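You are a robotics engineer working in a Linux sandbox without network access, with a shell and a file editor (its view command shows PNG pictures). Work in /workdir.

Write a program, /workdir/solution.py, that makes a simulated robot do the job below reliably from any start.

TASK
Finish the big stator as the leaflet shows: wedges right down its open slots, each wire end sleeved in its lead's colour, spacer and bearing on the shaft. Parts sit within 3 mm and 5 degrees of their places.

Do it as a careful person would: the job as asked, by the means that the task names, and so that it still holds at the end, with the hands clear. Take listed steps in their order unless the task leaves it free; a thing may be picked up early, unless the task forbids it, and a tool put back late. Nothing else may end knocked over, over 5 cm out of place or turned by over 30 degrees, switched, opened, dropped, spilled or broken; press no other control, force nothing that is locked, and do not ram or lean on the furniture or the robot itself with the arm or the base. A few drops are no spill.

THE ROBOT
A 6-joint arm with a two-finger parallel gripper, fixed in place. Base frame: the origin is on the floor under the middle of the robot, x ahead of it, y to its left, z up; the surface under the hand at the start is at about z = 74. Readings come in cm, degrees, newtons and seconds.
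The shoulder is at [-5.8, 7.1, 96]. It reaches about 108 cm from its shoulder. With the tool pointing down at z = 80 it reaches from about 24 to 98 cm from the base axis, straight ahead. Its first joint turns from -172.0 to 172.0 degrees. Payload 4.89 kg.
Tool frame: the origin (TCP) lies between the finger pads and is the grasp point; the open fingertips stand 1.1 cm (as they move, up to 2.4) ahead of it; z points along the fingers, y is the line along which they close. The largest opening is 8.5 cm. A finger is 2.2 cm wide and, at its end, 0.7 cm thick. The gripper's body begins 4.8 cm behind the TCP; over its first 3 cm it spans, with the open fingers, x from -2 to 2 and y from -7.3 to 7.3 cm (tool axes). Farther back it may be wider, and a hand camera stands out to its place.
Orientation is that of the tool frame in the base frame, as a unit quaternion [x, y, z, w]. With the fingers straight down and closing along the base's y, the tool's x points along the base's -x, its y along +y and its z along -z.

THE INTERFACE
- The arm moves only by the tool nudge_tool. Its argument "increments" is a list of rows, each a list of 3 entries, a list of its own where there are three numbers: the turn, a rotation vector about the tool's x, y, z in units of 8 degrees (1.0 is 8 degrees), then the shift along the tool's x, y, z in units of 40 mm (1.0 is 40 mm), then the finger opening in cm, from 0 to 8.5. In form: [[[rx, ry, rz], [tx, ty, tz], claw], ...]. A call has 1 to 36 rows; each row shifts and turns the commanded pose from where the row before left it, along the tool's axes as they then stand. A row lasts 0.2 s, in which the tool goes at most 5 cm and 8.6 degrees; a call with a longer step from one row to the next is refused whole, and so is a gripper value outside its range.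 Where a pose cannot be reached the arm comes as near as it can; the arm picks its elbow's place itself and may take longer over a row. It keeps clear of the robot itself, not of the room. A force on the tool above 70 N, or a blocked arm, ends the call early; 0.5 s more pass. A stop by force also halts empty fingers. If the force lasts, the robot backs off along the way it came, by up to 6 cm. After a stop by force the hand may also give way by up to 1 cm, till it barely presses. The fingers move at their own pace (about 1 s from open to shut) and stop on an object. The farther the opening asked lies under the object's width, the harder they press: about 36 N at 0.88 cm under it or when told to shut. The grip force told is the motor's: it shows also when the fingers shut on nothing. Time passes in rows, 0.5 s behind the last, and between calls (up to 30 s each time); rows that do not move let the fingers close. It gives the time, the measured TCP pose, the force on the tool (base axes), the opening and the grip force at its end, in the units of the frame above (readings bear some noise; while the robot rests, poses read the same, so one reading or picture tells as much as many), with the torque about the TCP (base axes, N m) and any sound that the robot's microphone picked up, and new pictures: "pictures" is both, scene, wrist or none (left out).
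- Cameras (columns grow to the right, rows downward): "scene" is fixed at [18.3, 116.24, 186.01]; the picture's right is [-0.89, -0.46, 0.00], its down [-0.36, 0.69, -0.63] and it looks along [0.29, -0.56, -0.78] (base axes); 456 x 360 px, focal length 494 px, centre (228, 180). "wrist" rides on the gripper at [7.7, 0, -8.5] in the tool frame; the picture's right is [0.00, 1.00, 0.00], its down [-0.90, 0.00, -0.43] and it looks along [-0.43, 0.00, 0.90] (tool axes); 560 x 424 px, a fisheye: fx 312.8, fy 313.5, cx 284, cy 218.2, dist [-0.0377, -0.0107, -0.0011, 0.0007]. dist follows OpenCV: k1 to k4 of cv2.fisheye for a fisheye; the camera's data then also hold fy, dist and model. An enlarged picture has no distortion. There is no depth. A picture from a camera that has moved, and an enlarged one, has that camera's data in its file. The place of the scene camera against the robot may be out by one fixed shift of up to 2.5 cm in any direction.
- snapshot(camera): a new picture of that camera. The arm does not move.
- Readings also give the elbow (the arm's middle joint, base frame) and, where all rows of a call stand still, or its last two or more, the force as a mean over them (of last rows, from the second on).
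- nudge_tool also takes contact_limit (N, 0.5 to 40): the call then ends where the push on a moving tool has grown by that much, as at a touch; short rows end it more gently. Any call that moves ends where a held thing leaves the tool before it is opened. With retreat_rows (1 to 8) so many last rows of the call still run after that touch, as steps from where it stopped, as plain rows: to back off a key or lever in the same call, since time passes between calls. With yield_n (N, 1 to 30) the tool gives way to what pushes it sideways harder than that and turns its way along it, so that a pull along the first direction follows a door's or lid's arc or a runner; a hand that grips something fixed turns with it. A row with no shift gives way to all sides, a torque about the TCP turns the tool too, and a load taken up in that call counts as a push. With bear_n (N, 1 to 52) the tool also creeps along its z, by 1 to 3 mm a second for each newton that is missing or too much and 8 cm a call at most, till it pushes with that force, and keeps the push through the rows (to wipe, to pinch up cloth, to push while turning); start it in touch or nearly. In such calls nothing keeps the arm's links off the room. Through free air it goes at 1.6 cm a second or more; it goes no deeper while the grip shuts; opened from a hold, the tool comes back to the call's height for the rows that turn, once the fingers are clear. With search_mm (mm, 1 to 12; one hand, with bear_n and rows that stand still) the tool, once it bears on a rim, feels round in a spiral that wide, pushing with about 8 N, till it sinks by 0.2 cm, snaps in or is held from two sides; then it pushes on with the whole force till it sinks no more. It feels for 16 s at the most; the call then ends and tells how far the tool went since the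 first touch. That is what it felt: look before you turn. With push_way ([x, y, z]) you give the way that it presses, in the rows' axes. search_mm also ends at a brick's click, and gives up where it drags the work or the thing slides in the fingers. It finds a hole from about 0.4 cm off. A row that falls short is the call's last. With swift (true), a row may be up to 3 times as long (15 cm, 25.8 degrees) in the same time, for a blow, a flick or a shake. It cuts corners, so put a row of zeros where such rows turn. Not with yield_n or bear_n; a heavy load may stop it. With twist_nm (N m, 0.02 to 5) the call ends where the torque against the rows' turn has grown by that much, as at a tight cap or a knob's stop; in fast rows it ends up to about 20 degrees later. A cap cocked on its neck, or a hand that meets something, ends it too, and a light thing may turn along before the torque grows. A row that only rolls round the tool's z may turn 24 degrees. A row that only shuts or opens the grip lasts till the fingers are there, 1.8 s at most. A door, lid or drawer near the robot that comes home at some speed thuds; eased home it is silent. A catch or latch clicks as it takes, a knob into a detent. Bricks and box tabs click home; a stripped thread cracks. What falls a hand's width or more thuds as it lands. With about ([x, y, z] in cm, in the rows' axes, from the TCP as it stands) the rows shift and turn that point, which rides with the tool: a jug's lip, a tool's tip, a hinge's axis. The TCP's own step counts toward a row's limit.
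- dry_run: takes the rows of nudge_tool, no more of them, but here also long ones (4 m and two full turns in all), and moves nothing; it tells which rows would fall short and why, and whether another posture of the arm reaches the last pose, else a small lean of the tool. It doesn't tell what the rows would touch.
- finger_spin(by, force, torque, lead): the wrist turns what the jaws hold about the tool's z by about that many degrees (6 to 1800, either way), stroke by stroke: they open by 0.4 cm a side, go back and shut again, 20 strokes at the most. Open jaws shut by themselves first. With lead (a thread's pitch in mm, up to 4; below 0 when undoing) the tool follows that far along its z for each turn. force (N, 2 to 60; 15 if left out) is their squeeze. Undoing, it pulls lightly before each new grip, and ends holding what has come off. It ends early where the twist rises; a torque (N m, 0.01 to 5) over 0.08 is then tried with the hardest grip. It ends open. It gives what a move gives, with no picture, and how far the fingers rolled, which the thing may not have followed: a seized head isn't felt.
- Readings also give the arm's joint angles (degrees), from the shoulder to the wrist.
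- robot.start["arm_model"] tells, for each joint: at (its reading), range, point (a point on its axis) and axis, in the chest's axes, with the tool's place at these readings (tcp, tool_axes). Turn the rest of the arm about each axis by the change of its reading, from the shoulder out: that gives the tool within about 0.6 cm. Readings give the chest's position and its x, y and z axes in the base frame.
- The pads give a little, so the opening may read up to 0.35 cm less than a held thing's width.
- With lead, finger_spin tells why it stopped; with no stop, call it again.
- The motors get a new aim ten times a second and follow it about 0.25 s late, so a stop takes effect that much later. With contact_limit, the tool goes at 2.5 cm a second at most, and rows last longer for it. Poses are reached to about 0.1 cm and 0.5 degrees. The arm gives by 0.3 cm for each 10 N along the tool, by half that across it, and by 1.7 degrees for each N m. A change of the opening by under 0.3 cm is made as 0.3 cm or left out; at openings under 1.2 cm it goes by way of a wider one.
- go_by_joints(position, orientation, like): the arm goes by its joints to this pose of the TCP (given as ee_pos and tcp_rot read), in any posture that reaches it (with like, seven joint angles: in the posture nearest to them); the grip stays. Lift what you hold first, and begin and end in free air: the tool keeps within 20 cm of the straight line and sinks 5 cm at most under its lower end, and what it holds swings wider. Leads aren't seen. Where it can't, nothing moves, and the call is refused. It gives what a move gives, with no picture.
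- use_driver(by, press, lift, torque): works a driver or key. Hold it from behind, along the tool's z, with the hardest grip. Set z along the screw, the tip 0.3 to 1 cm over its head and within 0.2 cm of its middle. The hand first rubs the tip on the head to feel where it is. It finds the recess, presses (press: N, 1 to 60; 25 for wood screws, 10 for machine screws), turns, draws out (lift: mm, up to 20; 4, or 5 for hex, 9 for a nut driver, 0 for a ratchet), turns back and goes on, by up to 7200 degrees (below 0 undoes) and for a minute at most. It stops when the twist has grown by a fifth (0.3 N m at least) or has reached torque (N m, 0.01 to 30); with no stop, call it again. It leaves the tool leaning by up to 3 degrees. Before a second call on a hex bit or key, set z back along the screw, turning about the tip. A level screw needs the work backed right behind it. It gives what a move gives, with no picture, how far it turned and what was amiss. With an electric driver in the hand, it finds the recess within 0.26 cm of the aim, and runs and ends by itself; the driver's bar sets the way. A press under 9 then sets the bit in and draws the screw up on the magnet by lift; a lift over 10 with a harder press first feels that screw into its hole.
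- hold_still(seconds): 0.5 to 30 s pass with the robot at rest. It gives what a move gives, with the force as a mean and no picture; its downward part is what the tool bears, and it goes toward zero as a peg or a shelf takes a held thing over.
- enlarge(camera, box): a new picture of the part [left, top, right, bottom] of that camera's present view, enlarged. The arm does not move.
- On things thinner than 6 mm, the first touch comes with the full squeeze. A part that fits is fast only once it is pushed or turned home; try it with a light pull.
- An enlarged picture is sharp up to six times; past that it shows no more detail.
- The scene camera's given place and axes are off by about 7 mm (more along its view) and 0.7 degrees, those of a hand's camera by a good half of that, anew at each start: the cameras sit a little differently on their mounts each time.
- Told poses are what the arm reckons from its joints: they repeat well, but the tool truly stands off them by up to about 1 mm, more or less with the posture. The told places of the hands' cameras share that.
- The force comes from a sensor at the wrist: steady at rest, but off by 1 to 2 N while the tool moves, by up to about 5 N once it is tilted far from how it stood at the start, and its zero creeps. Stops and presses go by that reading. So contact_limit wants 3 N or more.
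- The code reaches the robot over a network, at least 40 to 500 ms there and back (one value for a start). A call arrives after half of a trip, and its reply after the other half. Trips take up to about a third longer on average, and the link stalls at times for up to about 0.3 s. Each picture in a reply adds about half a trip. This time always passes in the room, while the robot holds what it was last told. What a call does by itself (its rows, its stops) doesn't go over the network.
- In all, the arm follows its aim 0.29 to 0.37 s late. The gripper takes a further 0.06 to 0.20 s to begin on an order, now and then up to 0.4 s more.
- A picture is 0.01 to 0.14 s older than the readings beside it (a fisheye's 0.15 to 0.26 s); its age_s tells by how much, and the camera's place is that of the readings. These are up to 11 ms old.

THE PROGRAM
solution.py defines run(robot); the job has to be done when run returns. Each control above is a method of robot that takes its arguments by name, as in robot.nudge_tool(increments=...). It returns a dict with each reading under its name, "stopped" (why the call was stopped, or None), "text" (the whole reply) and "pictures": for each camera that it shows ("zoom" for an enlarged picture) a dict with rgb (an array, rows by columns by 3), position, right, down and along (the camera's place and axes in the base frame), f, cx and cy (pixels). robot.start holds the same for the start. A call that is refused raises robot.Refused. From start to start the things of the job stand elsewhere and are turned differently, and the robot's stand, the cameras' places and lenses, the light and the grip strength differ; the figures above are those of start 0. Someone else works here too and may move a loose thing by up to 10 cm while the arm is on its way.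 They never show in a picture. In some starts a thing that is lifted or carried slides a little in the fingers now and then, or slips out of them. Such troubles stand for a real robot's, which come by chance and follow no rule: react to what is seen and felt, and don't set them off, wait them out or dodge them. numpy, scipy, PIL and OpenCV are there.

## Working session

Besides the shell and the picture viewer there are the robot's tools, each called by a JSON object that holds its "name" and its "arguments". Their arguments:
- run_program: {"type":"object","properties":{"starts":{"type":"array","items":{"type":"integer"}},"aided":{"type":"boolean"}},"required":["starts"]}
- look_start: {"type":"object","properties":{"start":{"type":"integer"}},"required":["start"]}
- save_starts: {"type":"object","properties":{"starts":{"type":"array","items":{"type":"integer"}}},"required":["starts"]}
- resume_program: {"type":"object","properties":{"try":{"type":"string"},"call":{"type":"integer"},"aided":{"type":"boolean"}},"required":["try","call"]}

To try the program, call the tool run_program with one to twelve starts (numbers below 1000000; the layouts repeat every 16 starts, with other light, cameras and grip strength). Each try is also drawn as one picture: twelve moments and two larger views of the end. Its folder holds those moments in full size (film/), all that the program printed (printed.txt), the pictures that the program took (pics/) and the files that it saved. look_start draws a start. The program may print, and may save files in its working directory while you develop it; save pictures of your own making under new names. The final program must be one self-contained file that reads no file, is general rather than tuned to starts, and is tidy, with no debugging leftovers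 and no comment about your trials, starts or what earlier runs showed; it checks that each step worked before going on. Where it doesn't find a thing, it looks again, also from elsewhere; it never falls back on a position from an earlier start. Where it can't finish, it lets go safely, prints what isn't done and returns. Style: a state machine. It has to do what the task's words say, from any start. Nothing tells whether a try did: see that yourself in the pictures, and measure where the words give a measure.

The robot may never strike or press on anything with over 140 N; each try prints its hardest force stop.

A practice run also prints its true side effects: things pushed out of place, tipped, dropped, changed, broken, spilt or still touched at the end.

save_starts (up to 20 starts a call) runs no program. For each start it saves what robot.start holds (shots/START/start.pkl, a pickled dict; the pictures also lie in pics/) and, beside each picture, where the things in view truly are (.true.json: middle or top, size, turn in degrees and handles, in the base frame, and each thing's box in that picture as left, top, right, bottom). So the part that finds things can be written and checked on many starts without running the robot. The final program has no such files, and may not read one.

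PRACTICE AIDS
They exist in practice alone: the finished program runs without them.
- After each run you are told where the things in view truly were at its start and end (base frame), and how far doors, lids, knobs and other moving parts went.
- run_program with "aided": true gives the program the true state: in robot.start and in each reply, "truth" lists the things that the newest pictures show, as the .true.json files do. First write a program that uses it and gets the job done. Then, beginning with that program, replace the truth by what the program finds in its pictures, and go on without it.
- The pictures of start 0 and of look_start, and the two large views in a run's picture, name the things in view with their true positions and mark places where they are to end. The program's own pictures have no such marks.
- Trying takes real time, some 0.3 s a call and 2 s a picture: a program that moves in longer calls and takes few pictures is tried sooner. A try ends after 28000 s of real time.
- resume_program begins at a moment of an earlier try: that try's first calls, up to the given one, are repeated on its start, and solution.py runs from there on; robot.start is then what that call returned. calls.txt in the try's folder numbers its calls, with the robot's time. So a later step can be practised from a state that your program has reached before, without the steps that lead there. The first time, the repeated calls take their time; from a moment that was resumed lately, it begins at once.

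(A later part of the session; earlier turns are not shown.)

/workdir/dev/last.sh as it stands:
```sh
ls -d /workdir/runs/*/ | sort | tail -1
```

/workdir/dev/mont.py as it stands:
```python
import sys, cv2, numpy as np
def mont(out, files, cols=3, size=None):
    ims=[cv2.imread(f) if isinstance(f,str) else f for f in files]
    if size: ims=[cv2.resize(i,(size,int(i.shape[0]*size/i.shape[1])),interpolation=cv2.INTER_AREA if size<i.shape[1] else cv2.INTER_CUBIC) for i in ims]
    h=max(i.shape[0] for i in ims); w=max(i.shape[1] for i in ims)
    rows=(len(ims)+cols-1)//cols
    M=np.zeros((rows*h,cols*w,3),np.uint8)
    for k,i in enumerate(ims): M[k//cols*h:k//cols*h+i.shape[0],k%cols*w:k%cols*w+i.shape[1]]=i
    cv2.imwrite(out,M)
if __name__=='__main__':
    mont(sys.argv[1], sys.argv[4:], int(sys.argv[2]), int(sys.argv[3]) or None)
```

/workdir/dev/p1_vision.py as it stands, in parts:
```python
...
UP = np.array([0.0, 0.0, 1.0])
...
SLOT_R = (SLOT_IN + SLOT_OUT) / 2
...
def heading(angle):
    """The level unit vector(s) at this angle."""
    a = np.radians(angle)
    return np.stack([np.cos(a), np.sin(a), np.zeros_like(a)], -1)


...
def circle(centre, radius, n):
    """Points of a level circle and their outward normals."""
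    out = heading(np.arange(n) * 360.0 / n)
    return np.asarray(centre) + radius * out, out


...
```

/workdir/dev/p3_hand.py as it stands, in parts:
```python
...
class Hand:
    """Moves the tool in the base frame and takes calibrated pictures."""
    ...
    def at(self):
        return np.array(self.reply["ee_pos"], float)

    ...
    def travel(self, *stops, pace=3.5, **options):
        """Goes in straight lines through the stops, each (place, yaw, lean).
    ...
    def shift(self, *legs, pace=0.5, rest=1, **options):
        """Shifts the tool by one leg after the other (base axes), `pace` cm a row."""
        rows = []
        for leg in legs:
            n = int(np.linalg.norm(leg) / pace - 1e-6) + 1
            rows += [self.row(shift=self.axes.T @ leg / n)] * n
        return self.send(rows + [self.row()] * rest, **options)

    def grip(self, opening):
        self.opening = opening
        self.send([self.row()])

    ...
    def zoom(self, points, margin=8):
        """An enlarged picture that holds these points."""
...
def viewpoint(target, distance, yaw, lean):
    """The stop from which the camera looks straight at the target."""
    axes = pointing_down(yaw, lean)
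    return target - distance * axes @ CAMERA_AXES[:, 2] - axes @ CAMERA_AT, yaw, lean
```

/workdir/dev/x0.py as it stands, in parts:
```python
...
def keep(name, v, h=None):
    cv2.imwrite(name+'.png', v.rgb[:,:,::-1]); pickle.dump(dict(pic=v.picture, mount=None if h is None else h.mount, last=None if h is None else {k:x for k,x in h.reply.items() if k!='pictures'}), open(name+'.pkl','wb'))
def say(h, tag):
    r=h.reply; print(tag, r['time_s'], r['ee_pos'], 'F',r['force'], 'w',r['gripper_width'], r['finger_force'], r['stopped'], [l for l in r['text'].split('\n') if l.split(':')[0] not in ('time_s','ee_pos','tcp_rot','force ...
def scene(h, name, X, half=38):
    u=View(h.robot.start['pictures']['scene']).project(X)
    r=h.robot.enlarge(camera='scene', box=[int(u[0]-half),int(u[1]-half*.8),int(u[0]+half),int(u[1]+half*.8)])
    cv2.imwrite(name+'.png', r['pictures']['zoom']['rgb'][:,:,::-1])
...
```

View /workdir/m.png

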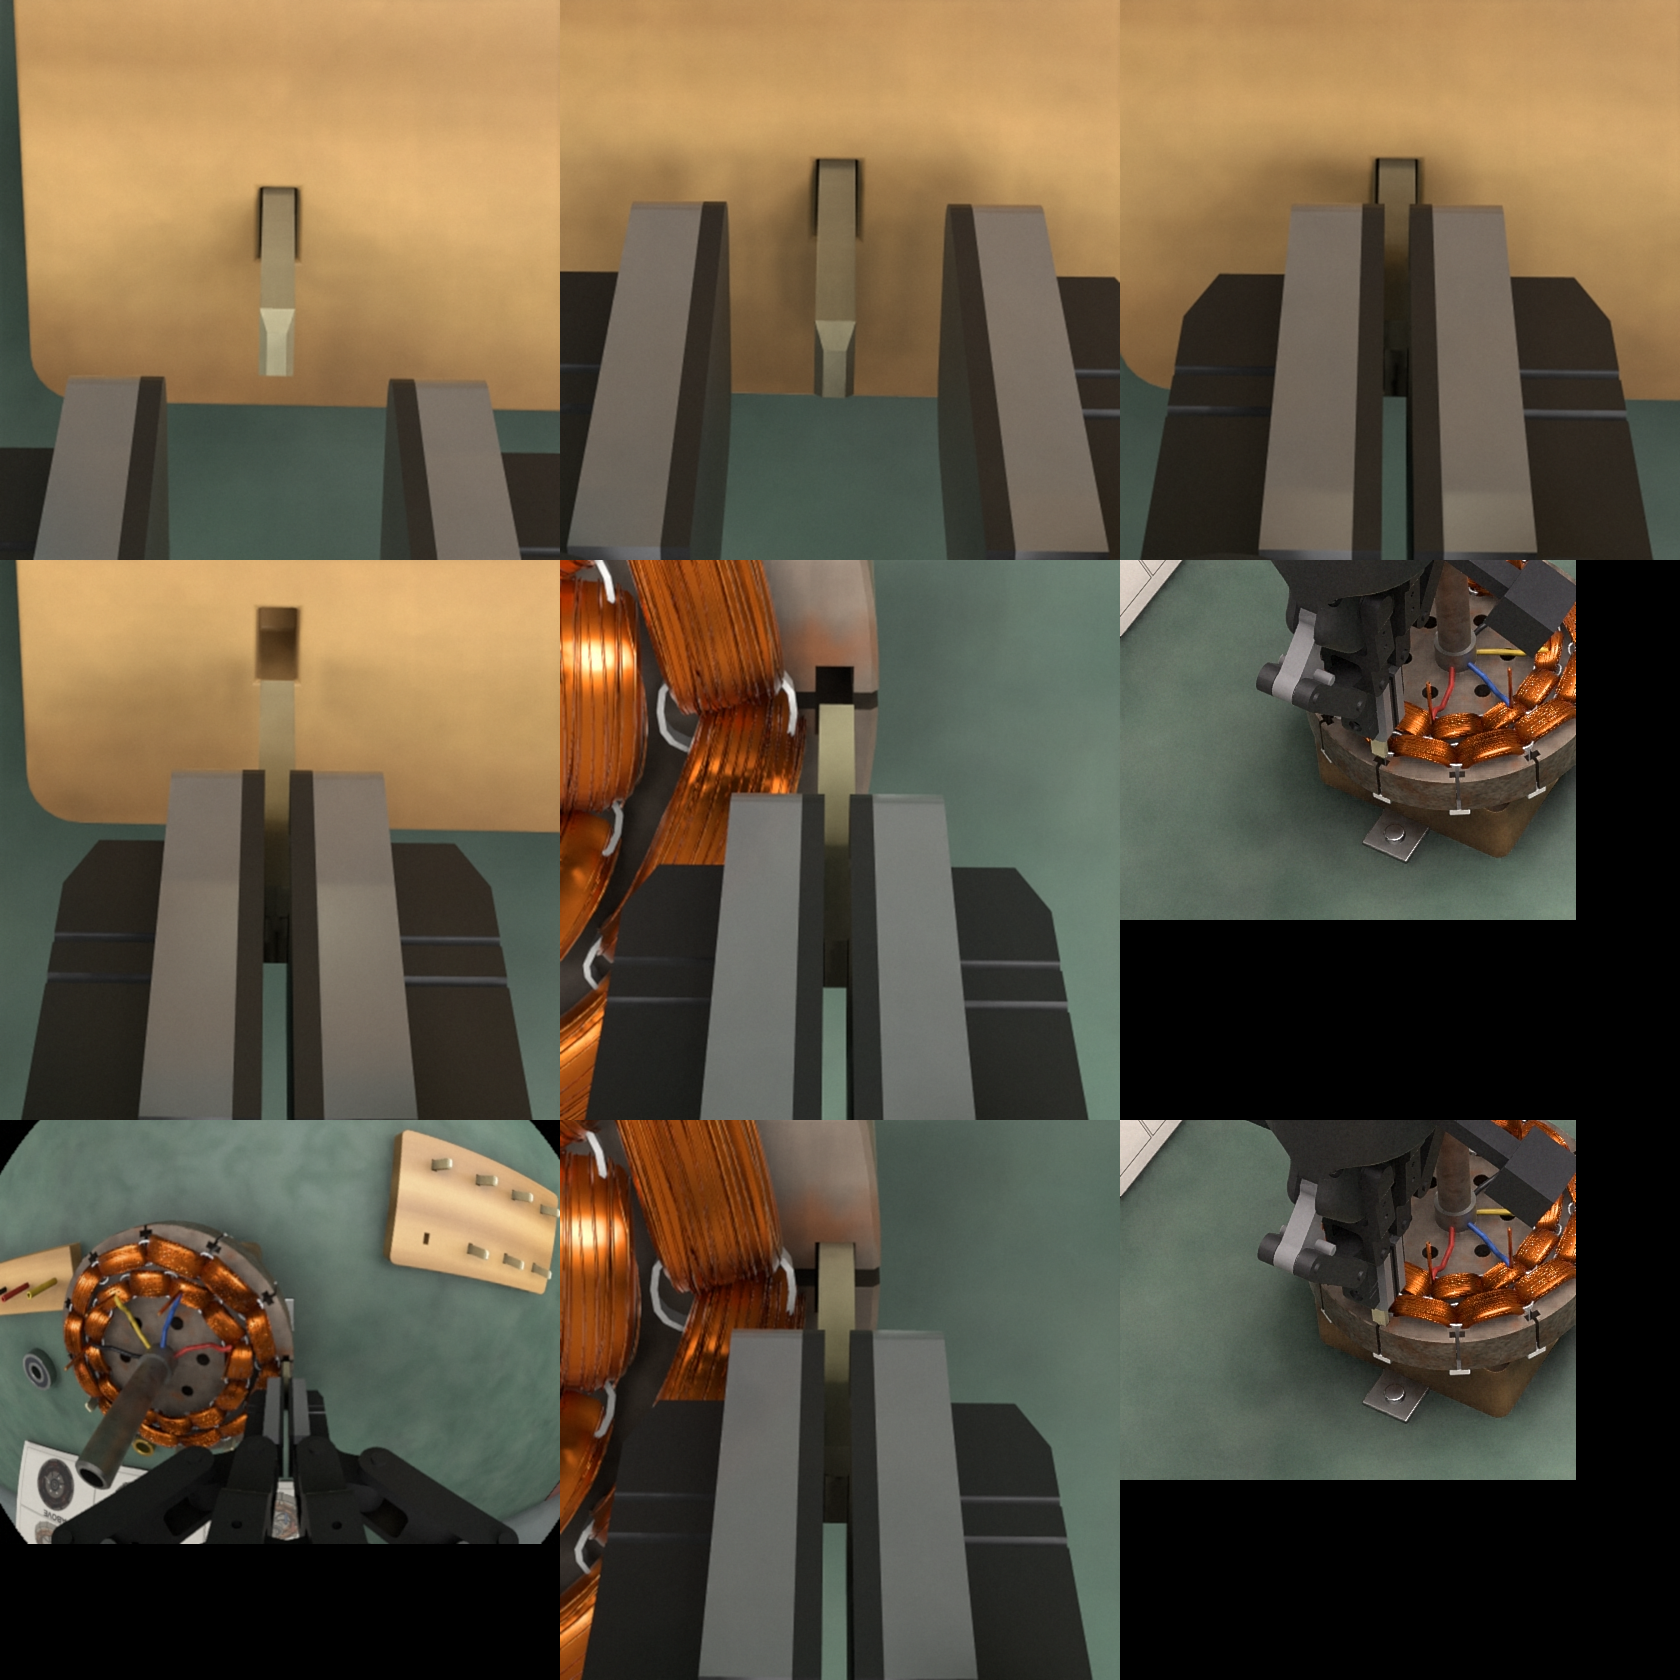

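```bash
cd /workdir; cat > dev/x2.py <<'EOF'
def run(robot):
    h=Hand(robot); h.opening=0
    h.mount=np.array([-0.108,-0.197,-0.473,-0.157,-0.168,-0.66,0.345]); c=np.array([64.58,46.467,80.478]); S=c+SLOT_R*heading(90.)
    h.lens=dict(f=312.8,fy=313.5,cx=284,cy=218.2,dist=[-0.0377,-0.0107,-0.0011,0.0007],model='fisheye',rgb=np.zeros((424,560,3)))
    for i in range(5):
        h.shift(-UP*.2,pace=.1,rest=3); say(h,'in')
    keep('a0',h.zoom([S,S+UP*3]),h)
    h.grip(1.3); say(h,'open'); keep('a1',h.zoom([S,S+UP*3]),h); scene(h,'a2',S+UP*2) if 'scene' in robot.start['pictures'] else None
    h.shift(UP*1.8); keep('a3',h.zoom([S,S+UP*3]),h); h.grip(0); h.shift(heading(90.)*.4); say(h,'shut')
    h.shift(-UP*3,pace=.1,contact_limit=3); say(h,'touch'); keep('a4',h.zoom([S,S+UP*3]),h)
    for i in range(9):
        h.shift(-UP*.2,pace=.1,rest=3); say(h,'push')
        if abs(h.reply['force'][2])>25: break
    keep('a5',h.zoom([S,S+UP*3]),h)
    h.shift(UP*2);  keep('a6',h.zoom([S,S+UP*3]),h)
    h.grip(4); h.shift(UP*10,pace=3); h.travel(viewpoint(S,20,-90,-35)); keep('a7',h.zoom([S-UP*2.5,S+UP*3]),h)
    h.travel((np.r_[S[:2],97],-90,0),viewpoint(c+heading(0.)*6.6,24,0,-25)); keep('a8',h.zoom([c+heading(0.)*6.6]),h)
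EOF
cat dev/p1_vision.py dev/p3_hand.py dev/x0.py dev/x2.py > solution.py
```

```text
(no output)
```

{"name": "resume_program", "arguments": {"try": "010_start0", "call": 23}}

```text
start 0: the program crashed; ended at 41 s after 0 calls; force stops 0; side effects: fs wedge7 is still touched; picture: runs/011_start0/film.png
truly, at the start (base frame, cm): red sleeve middle [60.9, 31.6, 77.3], turned -90.0 degrees; yellow sleeve middle [60.9, 35.4, 77.3], turned -90.0 degrees; brass spacer middle [77.8, 39.5, 74.5], turned 85.0 degrees; sealed bearing middle [69.8, 28.7, 74.6], turned 85.0 degrees
truly, at the end (base frame, cm): slot wedge middle [64.5, 53.1, 81.9], turned -90.0 degrees; slot wedge middle [54.1, 73.1, 76.2], turned -93.0 degrees; slot wedge middle [53.9, 69.5, 76.2], turned -93.0 degrees; slot wedge middle [53.7, 65.9, 76.2], turned -93.0 degrees; slot wedge middle [53.5, 62.3, 76.2], turned -93.0 degrees; slot wedge middle [59.1, 72.8, 76.2], turned -93.0 degrees; slot wedge middle [58.9, 69.2, 76.2], turned -93.0 degrees; slot wedge middle [58.7, 65.6, 76.2], turned -93.0 degrees; red sleeve middle [60.9, 31.6, 77.3], turned -90.0 degrees; blue sleeve middle [61.0, 24.0, 77.3], turned -90.0 degrees; yellow sleeve middle [60.9, 35.4, 77.3], turned -90.0 degrees; black sleeve middle [61.0, 27.8, 77.3], turned -90.0 degrees; brass spacer middle [77.8, 39.5, 74.5], turned 85.0 degrees; sealed bearing middle [69.8, 28.7, 74.6], turned 85.0 degrees; big unfinished stator middle [64.5, 46.5, 82.1], turned -90.0 degrees; slotted wedge block middle [56.3, 67.5, 74.8], turned -93.0 degrees
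Traceback (most recent call last):
  File "solution.py", line 392, in run
    h=Hand(robot); h.opening=0
  File "solution.py", line 286, in __init__
    self.lens = robot.start["pictures"]["wrist"]
                ~~~~~~~~~~~~~~~~~~~~~~~^^^^^^^^^
KeyError: 'wrist'
```

```bash
cd /workdir; cat >> dev/x0.py <<'EOF'
def resumed(robot):
    robot.start['pictures']={k:robot.snapshot(camera=k)['pictures'][k] for k in('wrist','scene')}
    return Hand(robot)
EOF
sed -i 's/h=Hand(robot); h.opening=0/h=resumed(robot); h.opening=0/' dev/x2.py; cat dev/p1_vision.py dev/p3_hand.py dev/x0.py dev/x2.py > solution.py
```

```text
(no output)
```

{"name": "resume_program", "arguments": {"try": "010_start0", "call": 23}}

```text
start 0: the program ran to its end; ended at 99 s after 35 calls; force stops 0; side effects: none; picture: runs/012_start0/film.png
truly, at the start (base frame, cm): red sleeve middle [60.9, 31.6, 77.3], turned -90.0 degrees; yellow sleeve middle [60.9, 35.4, 77.3], turned -90.0 degrees; brass spacer middle [77.8, 39.5, 74.5], turned 85.0 degrees; sealed bearing middle [69.8, 28.7, 74.6], turned 85.0 degrees
truly, at the end (base frame, cm): slot wedge middle [64.5, 53.1, 80.2], turned -90.0 degrees; slot wedge middle [54.1, 73.1, 76.2], turned -93.0 degrees; slot wedge middle [53.9, 69.5, 76.2], turned -93.0 degrees; slot wedge middle [53.7, 65.9, 76.2], turned -93.0 degrees; slot wedge middle [53.5, 62.3, 76.2], turned -93.0 degrees; slot wedge middle [59.1, 72.8, 76.2], turned -93.0 degrees; slot wedge middle [58.9, 69.2, 76.2], turned -93.0 degrees; slot wedge middle [58.7, 65.6, 76.2], turned -93.0 degrees; red sleeve middle [60.9, 31.6, 77.3], turned -90.0 degrees; blue sleeve middle [61.0, 24.0, 77.3], turned -90.0 degrees; yellow sleeve middle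 [60.9, 35.4, 77.3], turned -90.0 degrees; black sleeve middle [61.0, 27.8, 77.3], turned -90.0 degrees; brass spacer middle [77.8, 39.5, 74.5], turned 85.0 degrees; sealed bearing middle [69.8, 28.7, 74.6], turned 85.0 degrees; big unfinished stator middle [64.5, 46.5, 82.1], turned -90.0 degrees; sleeve peg block middle [61.0, 29.7, 75.5], turned -90.0 degrees
in 43.6 [64.67, 53.05, 84.95] F [-0.8, -0.3, 2.5] w 0.28 30.6 None []
in 45.6 [64.65, 53.06, 84.79] F [-0.9, 0.0, 5.2] w 0.28 30.6 None []
in 47.6 [64.67, 53.06, 84.59] F [-0.4, 0.3, 4.8] w 0.28 31.2 None []
in 49.7 [64.65, 53.08, 84.53] F [-1.2, -0.1, 7.6] w 0.28 30.5 None []
in 51.7 [64.65, 53.1, 84.36] F [-1.2, -0.1, 8.2] w 0.28 30.5 None []
open 54.0 [64.65, 53.1, 84.35] F [-0.6, 0.8, 0.3] w 1.28 0.0 None []
shut 60.6 [64.61, 53.43, 85.77] F [0.0, 0.1, 0.6] w 0.0 29.3 None []
touch 63.3 [64.61, 53.42, 85.27] F [-0.7, 0.4, 0.9] w 0.0 29.1 stopped in row 9: the force on the tool changed by as much as was asked; the commanded pose now lies on the row's line, as far along as the tool got ["stopped in row 9: the force on the tool changed by as much as was asked; the commanded pose now lies on the row's line, as far along as the tool got"]
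push 65.8 [64.6, 53.42, 85.24] F [-1.3, 0.2, 3.6] w 0.0 28.9 None []
push 67.8 [64.63, 53.44, 85.21] F [-1.6, 0.0, 7.5] w 0.0 29.4 None []
push 69.9 [64.68, 53.48, 85.18] F [-1.3, 0.3, 8.6] w 0.0 29.1 None []
push 71.9 [64.71, 53.48, 84.9] F [-1.8, -0.3, 9.0] w 0.0 28.4 None []
push 73.9 [64.67, 53.46, 84.73] F [-0.2, 0.6, 8.0] w 0.0 29.2 None []
push 75.9 [64.67, 53.47, 84.45] F [-0.6, 0.0, 6.9] w 0.0 28.6 None []
push 78.0 [64.67, 53.49, 84.42] F [-1.8, -0.2, 10.3] w 0.0 29.3 None []
push 80.1 [64.67, 53.5, 84.33] F [-2.0, -1.0, 12.0] w 0.0 29.0 None []
push 82.2 [64.64, 53.49, 84.04] F [-2.1, -0.8, 11.1] w 0.0 28.5 None []
```

```bash
cd /workdir; D=$(sh dev/last.sh); cut -c1-110 $D/printed.txt | head -12; python3 dev/mont.py m.png 3 0 $D/a{0,1,2,3,4,5,6,7,8}.png
```

```text
in 43.6 [64.67, 53.05, 84.95] F [-0.8, -0.3, 2.5] w 0.28 30.6 None []
in 45.6 [64.65, 53.06, 84.79] F [-0.9, 0.0, 5.2] w 0.28 30.6 None []
in 47.6 [64.67, 53.06, 84.59] F [-0.4, 0.3, 4.8] w 0.28 31.2 None []
in 49.7 [64.65, 53.08, 84.53] F [-1.2, -0.1, 7.6] w 0.28 30.5 None []
in 51.7 [64.65, 53.1, 84.36] F [-1.2, -0.1, 8.2] w 0.28 30.5 None []
open 54.0 [64.65, 53.1, 84.35] F [-0.6, 0.8, 0.3] w 1.28 0.0 None []
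shut 60.6 [64.61, 53.43, 85.77] F [0.0, 0.1, 0.6] w 0.0 29.3 None []
touch 63.3 [64.61, 53.42, 85.27] F [-0.7, 0.4, 0.9] w 0.0 29.1 stopped in row 9: the force on the tool changed
push 65.8 [64.6, 53.42, 85.24] F [-1.3, 0.2, 3.6] w 0.0 28.9 None []
push 67.8 [64.63, 53.44, 85.21] F [-1.6, 0.0, 7.5] w 0.0 29.4 None []
push 69.9 [64.68, 53.48, 85.18] F [-1.3, 0.3, 8.6] w 0.0 29.1 None []
push 71.9 [64.71, 53.48, 84.9] F [-1.8, -0.3, 9.0] w 0.0 28.4 None []
```

View /workdir/m.png

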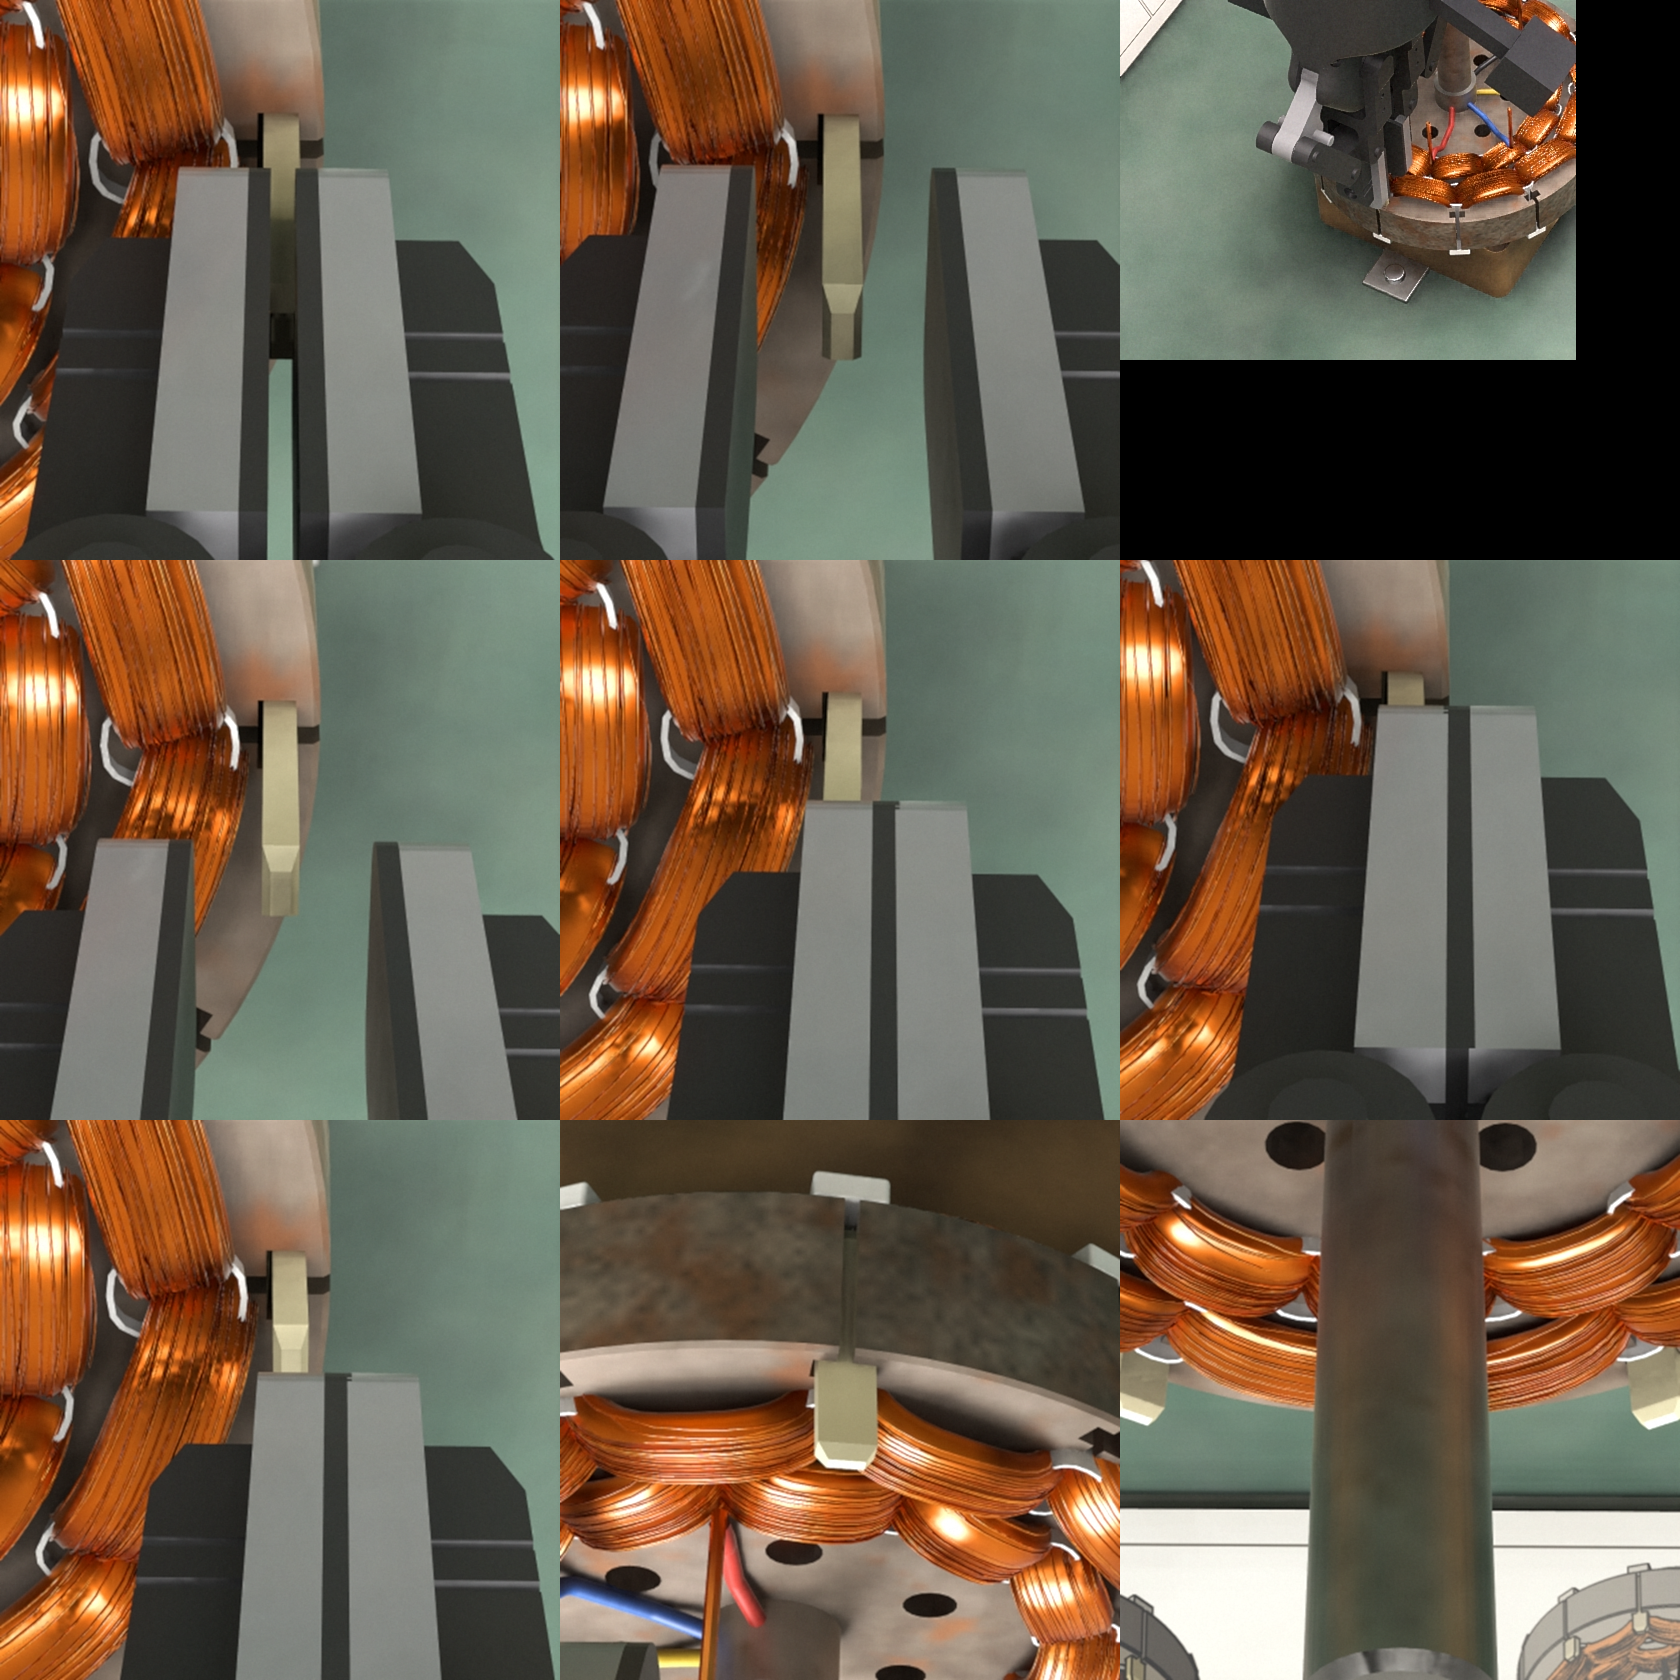

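```bash
cd /workdir
cat > dev/x3.py <<'EOF'
def say(h, tag):
    r=h.reply; print(tag, r['time_s'], r['ee_pos'], 'F',r['force'], 'w',r['gripper_width'], (r['stopped'] or '')[:30], [l for l in r['text'].split('\n') if 'sound' in l or 'click' in l or 'reach' in l] or '')
def run(robot):
    h=resumed(robot); h.opening=0
    h.mount=np.array([-0.108,-0.197,-0.473,-0.157,-0.168,-0.66,0.345]); c=np.array([64.58,46.467,80.478]); S=c+SLOT_R*heading(90.)
    for i in range(9):
        h.shift(-UP*.2,pace=.1,rest=3); say(h,'push')
        if abs(h.reply['force'][2])>28: break
    h.shift(UP*2); keep('a0',h.zoom([S,S+UP*3]),h); h.shift(UP*8,pace=3); h.grip(8.5)
    for k,a in enumerate((105,152,203,255)):
        W=c+4.1*heading(float(a))+UP*2.2
        for j,(dy,lean) in enumerate([(0,-15),(45,-15),(-45,-15)]):
            h.travel((np.r_[h.at[:2],97],h.yaw,0),viewpoint(W,23,a-180+dy,lean)); keep(f'w{k}{j}',h.zoom([W]),h)
    for name,X,hh in (('s',[77.88,39.47,74.08],1.0),('b',[69.88,28.67,74.08],1.3)):
        X=np.array(X); g=X+UP*(0.25+2.3); h.opening=4.0 if name=='s' else 6
        h.travel((np.r_[h.at[:2],97],h.yaw,0),(np.r_[g[:2],97],0,0),(g+UP*3,0,0)); keep(name+'0',h.zoom(circle(X+UP,2.3,8)[0]),h)
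        h.shift(-UP*3,contact_limit=6); say(h,'down'); h.grip(0); say(h,'grip'); keep(name+'1',h.zoom(circle(X+UP,2.3,8)[0]),h)
        t=c+UP*(8.45+.6+2.55)
        h.travel((np.r_[g[:2],95],0,0),(np.r_[t[:2],95],0,0),(t,0,0)); say(h,'over'); keep(name+'2',h.zoom(circle(c+UP*9.3,2.3,8)[0]),h); scene(h,name+'3',c+UP*9)
        h.shift(-UP*2,pace=.15,contact_limit=6); say(h,'on')
        if h.reply['stopped']: h.shift(UP*.0); 
        h.shift(-UP*7,pace=.25,contact_limit=6); say(h,'slide')
        for i in range(9):
            h.shift(-UP*.2,pace=.1,rest=3); say(h,'push')
            if abs(h.reply['force'][2])>18: break
        keep(name+'4',h.zoom(circle(h.at-UP*2,2.3,8)[0]),h); scene(h,name+'5',c+UP*3)
        h.grip(h.width+.8); h.shift(UP*9,pace=2)
EOF
cat dev/p1_vision.py dev/p3_hand.py dev/x0.py dev/x3.py > solution.py; grep -n . runs/012_start0/calls.txt | sed -n '44,54p'
```

```text
44:44 71.9 s nudge_tool
45:45 73.9 s nudge_tool
46:46 75.9 s nudge_tool
47:47 78.0 s nudge_tool
48:48 80.1 s nudge_tool
49:49 82.2 s nudge_tool
50:50 82.5 s enlarge
51:51 84.6 s nudge_tool
52:52 84.9 s enlarge
53:53 86.9 s nudge_tool
54:54 89.0 s nudge_tool
```

{"name": "resume_program", "arguments": {"try": "012_start0", "call": 49}}

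```text
start 0: the program ran to its end; ended at 247 s after 85 calls; force stops 0; side effects: none; picture: runs/013_start0/film.png
truly, at the start (base frame, cm): red sleeve middle [60.9, 31.6, 77.3], turned -90.0 degrees; yellow sleeve middle [60.9, 35.4, 77.3], turned -90.0 degrees; brass spacer middle [77.8, 39.5, 74.5], turned 85.0 degrees; sealed bearing middle [69.8, 28.7, 74.6], turned 85.0 degrees
truly, at the end (base frame, cm): slot wedge middle [64.5, 53.1, 79.9], turned -90.0 degrees; slot wedge middle [54.1, 73.1, 76.2], turned -93.0 degrees; slot wedge middle [53.9, 69.5, 76.2], turned -93.0 degrees; slot wedge middle [53.7, 65.9, 76.2], turned -93.0 degrees; slot wedge middle [53.5, 62.3, 76.2], turned -93.0 degrees; slot wedge middle [59.1, 72.8, 76.2], turned -93.0 degrees; slot wedge middle [58.9, 69.2, 76.2], turned -93.0 degrees; slot wedge middle [58.7, 65.6, 76.2], turned -93.0 degrees; red sleeve middle [60.9, 31.6, 77.3], turned -90.0 degrees; blue sleeve middle [61.0, 24.0, 77.3], turned -90.0 degrees; yellow sleeve middle [60.9, 35.4, 77.3], turned -90.0 degrees; black sleeve middle [61.0, 27.8, 77.3], turned -90.0 degrees; brass spacer middle [64.5, 46.5, 82.2], turned 71.0 degrees; sealed bearing middle [64.5, 46.5, 89.0], turned 76.0 degrees; big unfinished stator middle [64.5, 46.5, 82.1], turned -90.0 degrees; sleeve peg block middle [61.0, 29.7, 75.5], turned -90.0 degrees
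push 85.2 [64.65, 53.49, 83.82] F [-2.5, -1.4, 10.5] w 0.0  
push 87.2 [64.65, 53.49, 83.79] F [-2.7, -1.4, 12.5] w 0.0  
push 89.3 [64.63, 53.5, 83.74] F [-3.5, -2.2, 16.0] w 0.0  
push 91.3 [64.64, 53.51, 83.71] F [-4.3, -2.3, 19.6] w 0.0  
push 93.4 [64.63, 53.52, 83.7] F [-5.4, -3.5, 23.8] w 0.0  
push 95.4 [64.63, 53.52, 83.68] F [-5.7, -3.7, 25.3] w 0.0  
push 97.4 [64.65, 53.53, 83.63] F [-6.8, -4.2, 28.9] w 0.0  
down 166.7 [77.81, 39.51, 76.67] F [-0.5, 0.3, 0.1] w 4.0  
grip 168.5 [77.81, 39.51, 76.67] F [-0.6, 0.1, 0.0] w 2.28  
over 172.6 [64.52, 46.52, 92.02] F [-1.0, -0.2, 0.0] w 2.28  
on 176.2 [64.61, 46.47, 91.3] F [0.4, 0.1, 0.3] w 2.28 stopped in row 9: the force on 
slide 179.3 [64.63, 46.48, 91.04] F [-0.3, -0.2, 0.7] w 2.24 stopped in row 4: the force on 
push 181.3 [64.63, 46.49, 91.04] F [-0.4, -2.8, 4.1] w 2.24  
push 183.3 [64.62, 46.48, 91.02] F [-1.7, -1.4, 7.5] w 2.24  
push 185.4 [64.59, 46.47, 90.99] F [-2.5, -1.6, 10.9] w 2.24  
push 187.5 [64.59, 46.46, 90.89] F [-2.7, -1.8, 12.0] w 2.24  
push 189.5 [64.54, 46.48, 90.36] F [-1.7, -0.2, 6.1] w 2.24  
push 191.5 [64.54, 46.47, 89.84] F [-0.4, 0.2, 0.0] w 2.24  
push 193.6 [64.56, 46.46, 89.6] F [-0.5, -0.5, 0.0] w 2.24  
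push 195.6 [64.56, 46.49, 89.41] F [0.0, -0.6, 0.5] w 2.24  
push 197.6 [64.55, 46.49, 89.27] F [-0.2, -0.4, 0.2] w 2.24  
down 209.2 [69.98, 28.69, 76.72] F [-0.8, -0.4, 0.1] w 6.04  
grip 211.8 [69.98, 28.69, 76.73] F [-0.8, -0.4, 0.3] w 4.16  
over 216.1 [64.47, 46.53, 92.02] F [-0.8, 0.4, -0.4] w 4.16  
on 219.1 [64.44, 46.53, 91.6] F [-0.3, 0.4, 0.2] w 4.16 stopped in row 7: the force on 
slide 222.2 [64.56, 46.48, 91.33] F [1.3, 0.1, -1.0] w 4.16 stopped in row 4: the force on 
push 224.2 [64.55, 46.48, 91.33] F [2.1, 1.2, 1.1] w 4.16  
push 226.3 [64.55, 46.48, 91.32] F [1.7, 0.8, 4.7] w 4.16  
push 228.3 [64.52, 46.47, 91.16] F [1.3, 0.5, 5.8] w 4.16  
push 230.3 [64.52, 46.47, 91.15] F [-1.5, -1.1, 9.5] w 4.16  
push 232.3 [64.53, 46.47, 91.04] F [-1.7, -1.3, 11.3] w 4.16  
push 234.3 [64.57, 46.47, 90.75] F [-0.4, -3.0, 9.5] w 4.08  
push 236.4 [64.57, 46.46, 90.72] F [0.4, 0.0, 12.4] w 4.08  
push 238.5 [64.55, 46.48, 90.68] F [0.8, -2.1, 15.7] w 4.08  
push 240.5 [64.55, 46.47, 90.58] F [0.1, -0.2, 16.7] w 4.08
```

```bash
cd /workdir; D=$(sh dev/last.sh); cut -c1-110 $D/printed.txt | head -8; python3 dev/mont.py m.png 6 320 $D/s{0,1,2,3,4,5}.png $D/b{0,1,2,3,4,5}.png;  python3 dev/mont.py m2.png 4 480 $D/w{0,1,2,3}0.png $D/w{0,1,2,3}1.png $D/w{0,1,2,3}2.png
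```

```text
push 85.2 [64.65, 53.49, 83.82] F [-2.5, -1.4, 10.5] w 0.0  
push 87.2 [64.65, 53.49, 83.79] F [-2.7, -1.4, 12.5] w 0.0  
push 89.3 [64.63, 53.5, 83.74] F [-3.5, -2.2, 16.0] w 0.0  
push 91.3 [64.64, 53.51, 83.71] F [-4.3, -2.3, 19.6] w 0.0  
push 93.4 [64.63, 53.52, 83.7] F [-5.4, -3.5, 23.8] w 0.0  
push 95.4 [64.63, 53.52, 83.68] F [-5.7, -3.7, 25.3] w 0.0  
push 97.4 [64.65, 53.53, 83.63] F [-6.8, -4.2, 28.9] w 0.0  
down 166.7 [77.81, 39.51, 76.67] F [-0.5, 0.3, 0.1] w 4.0  
```

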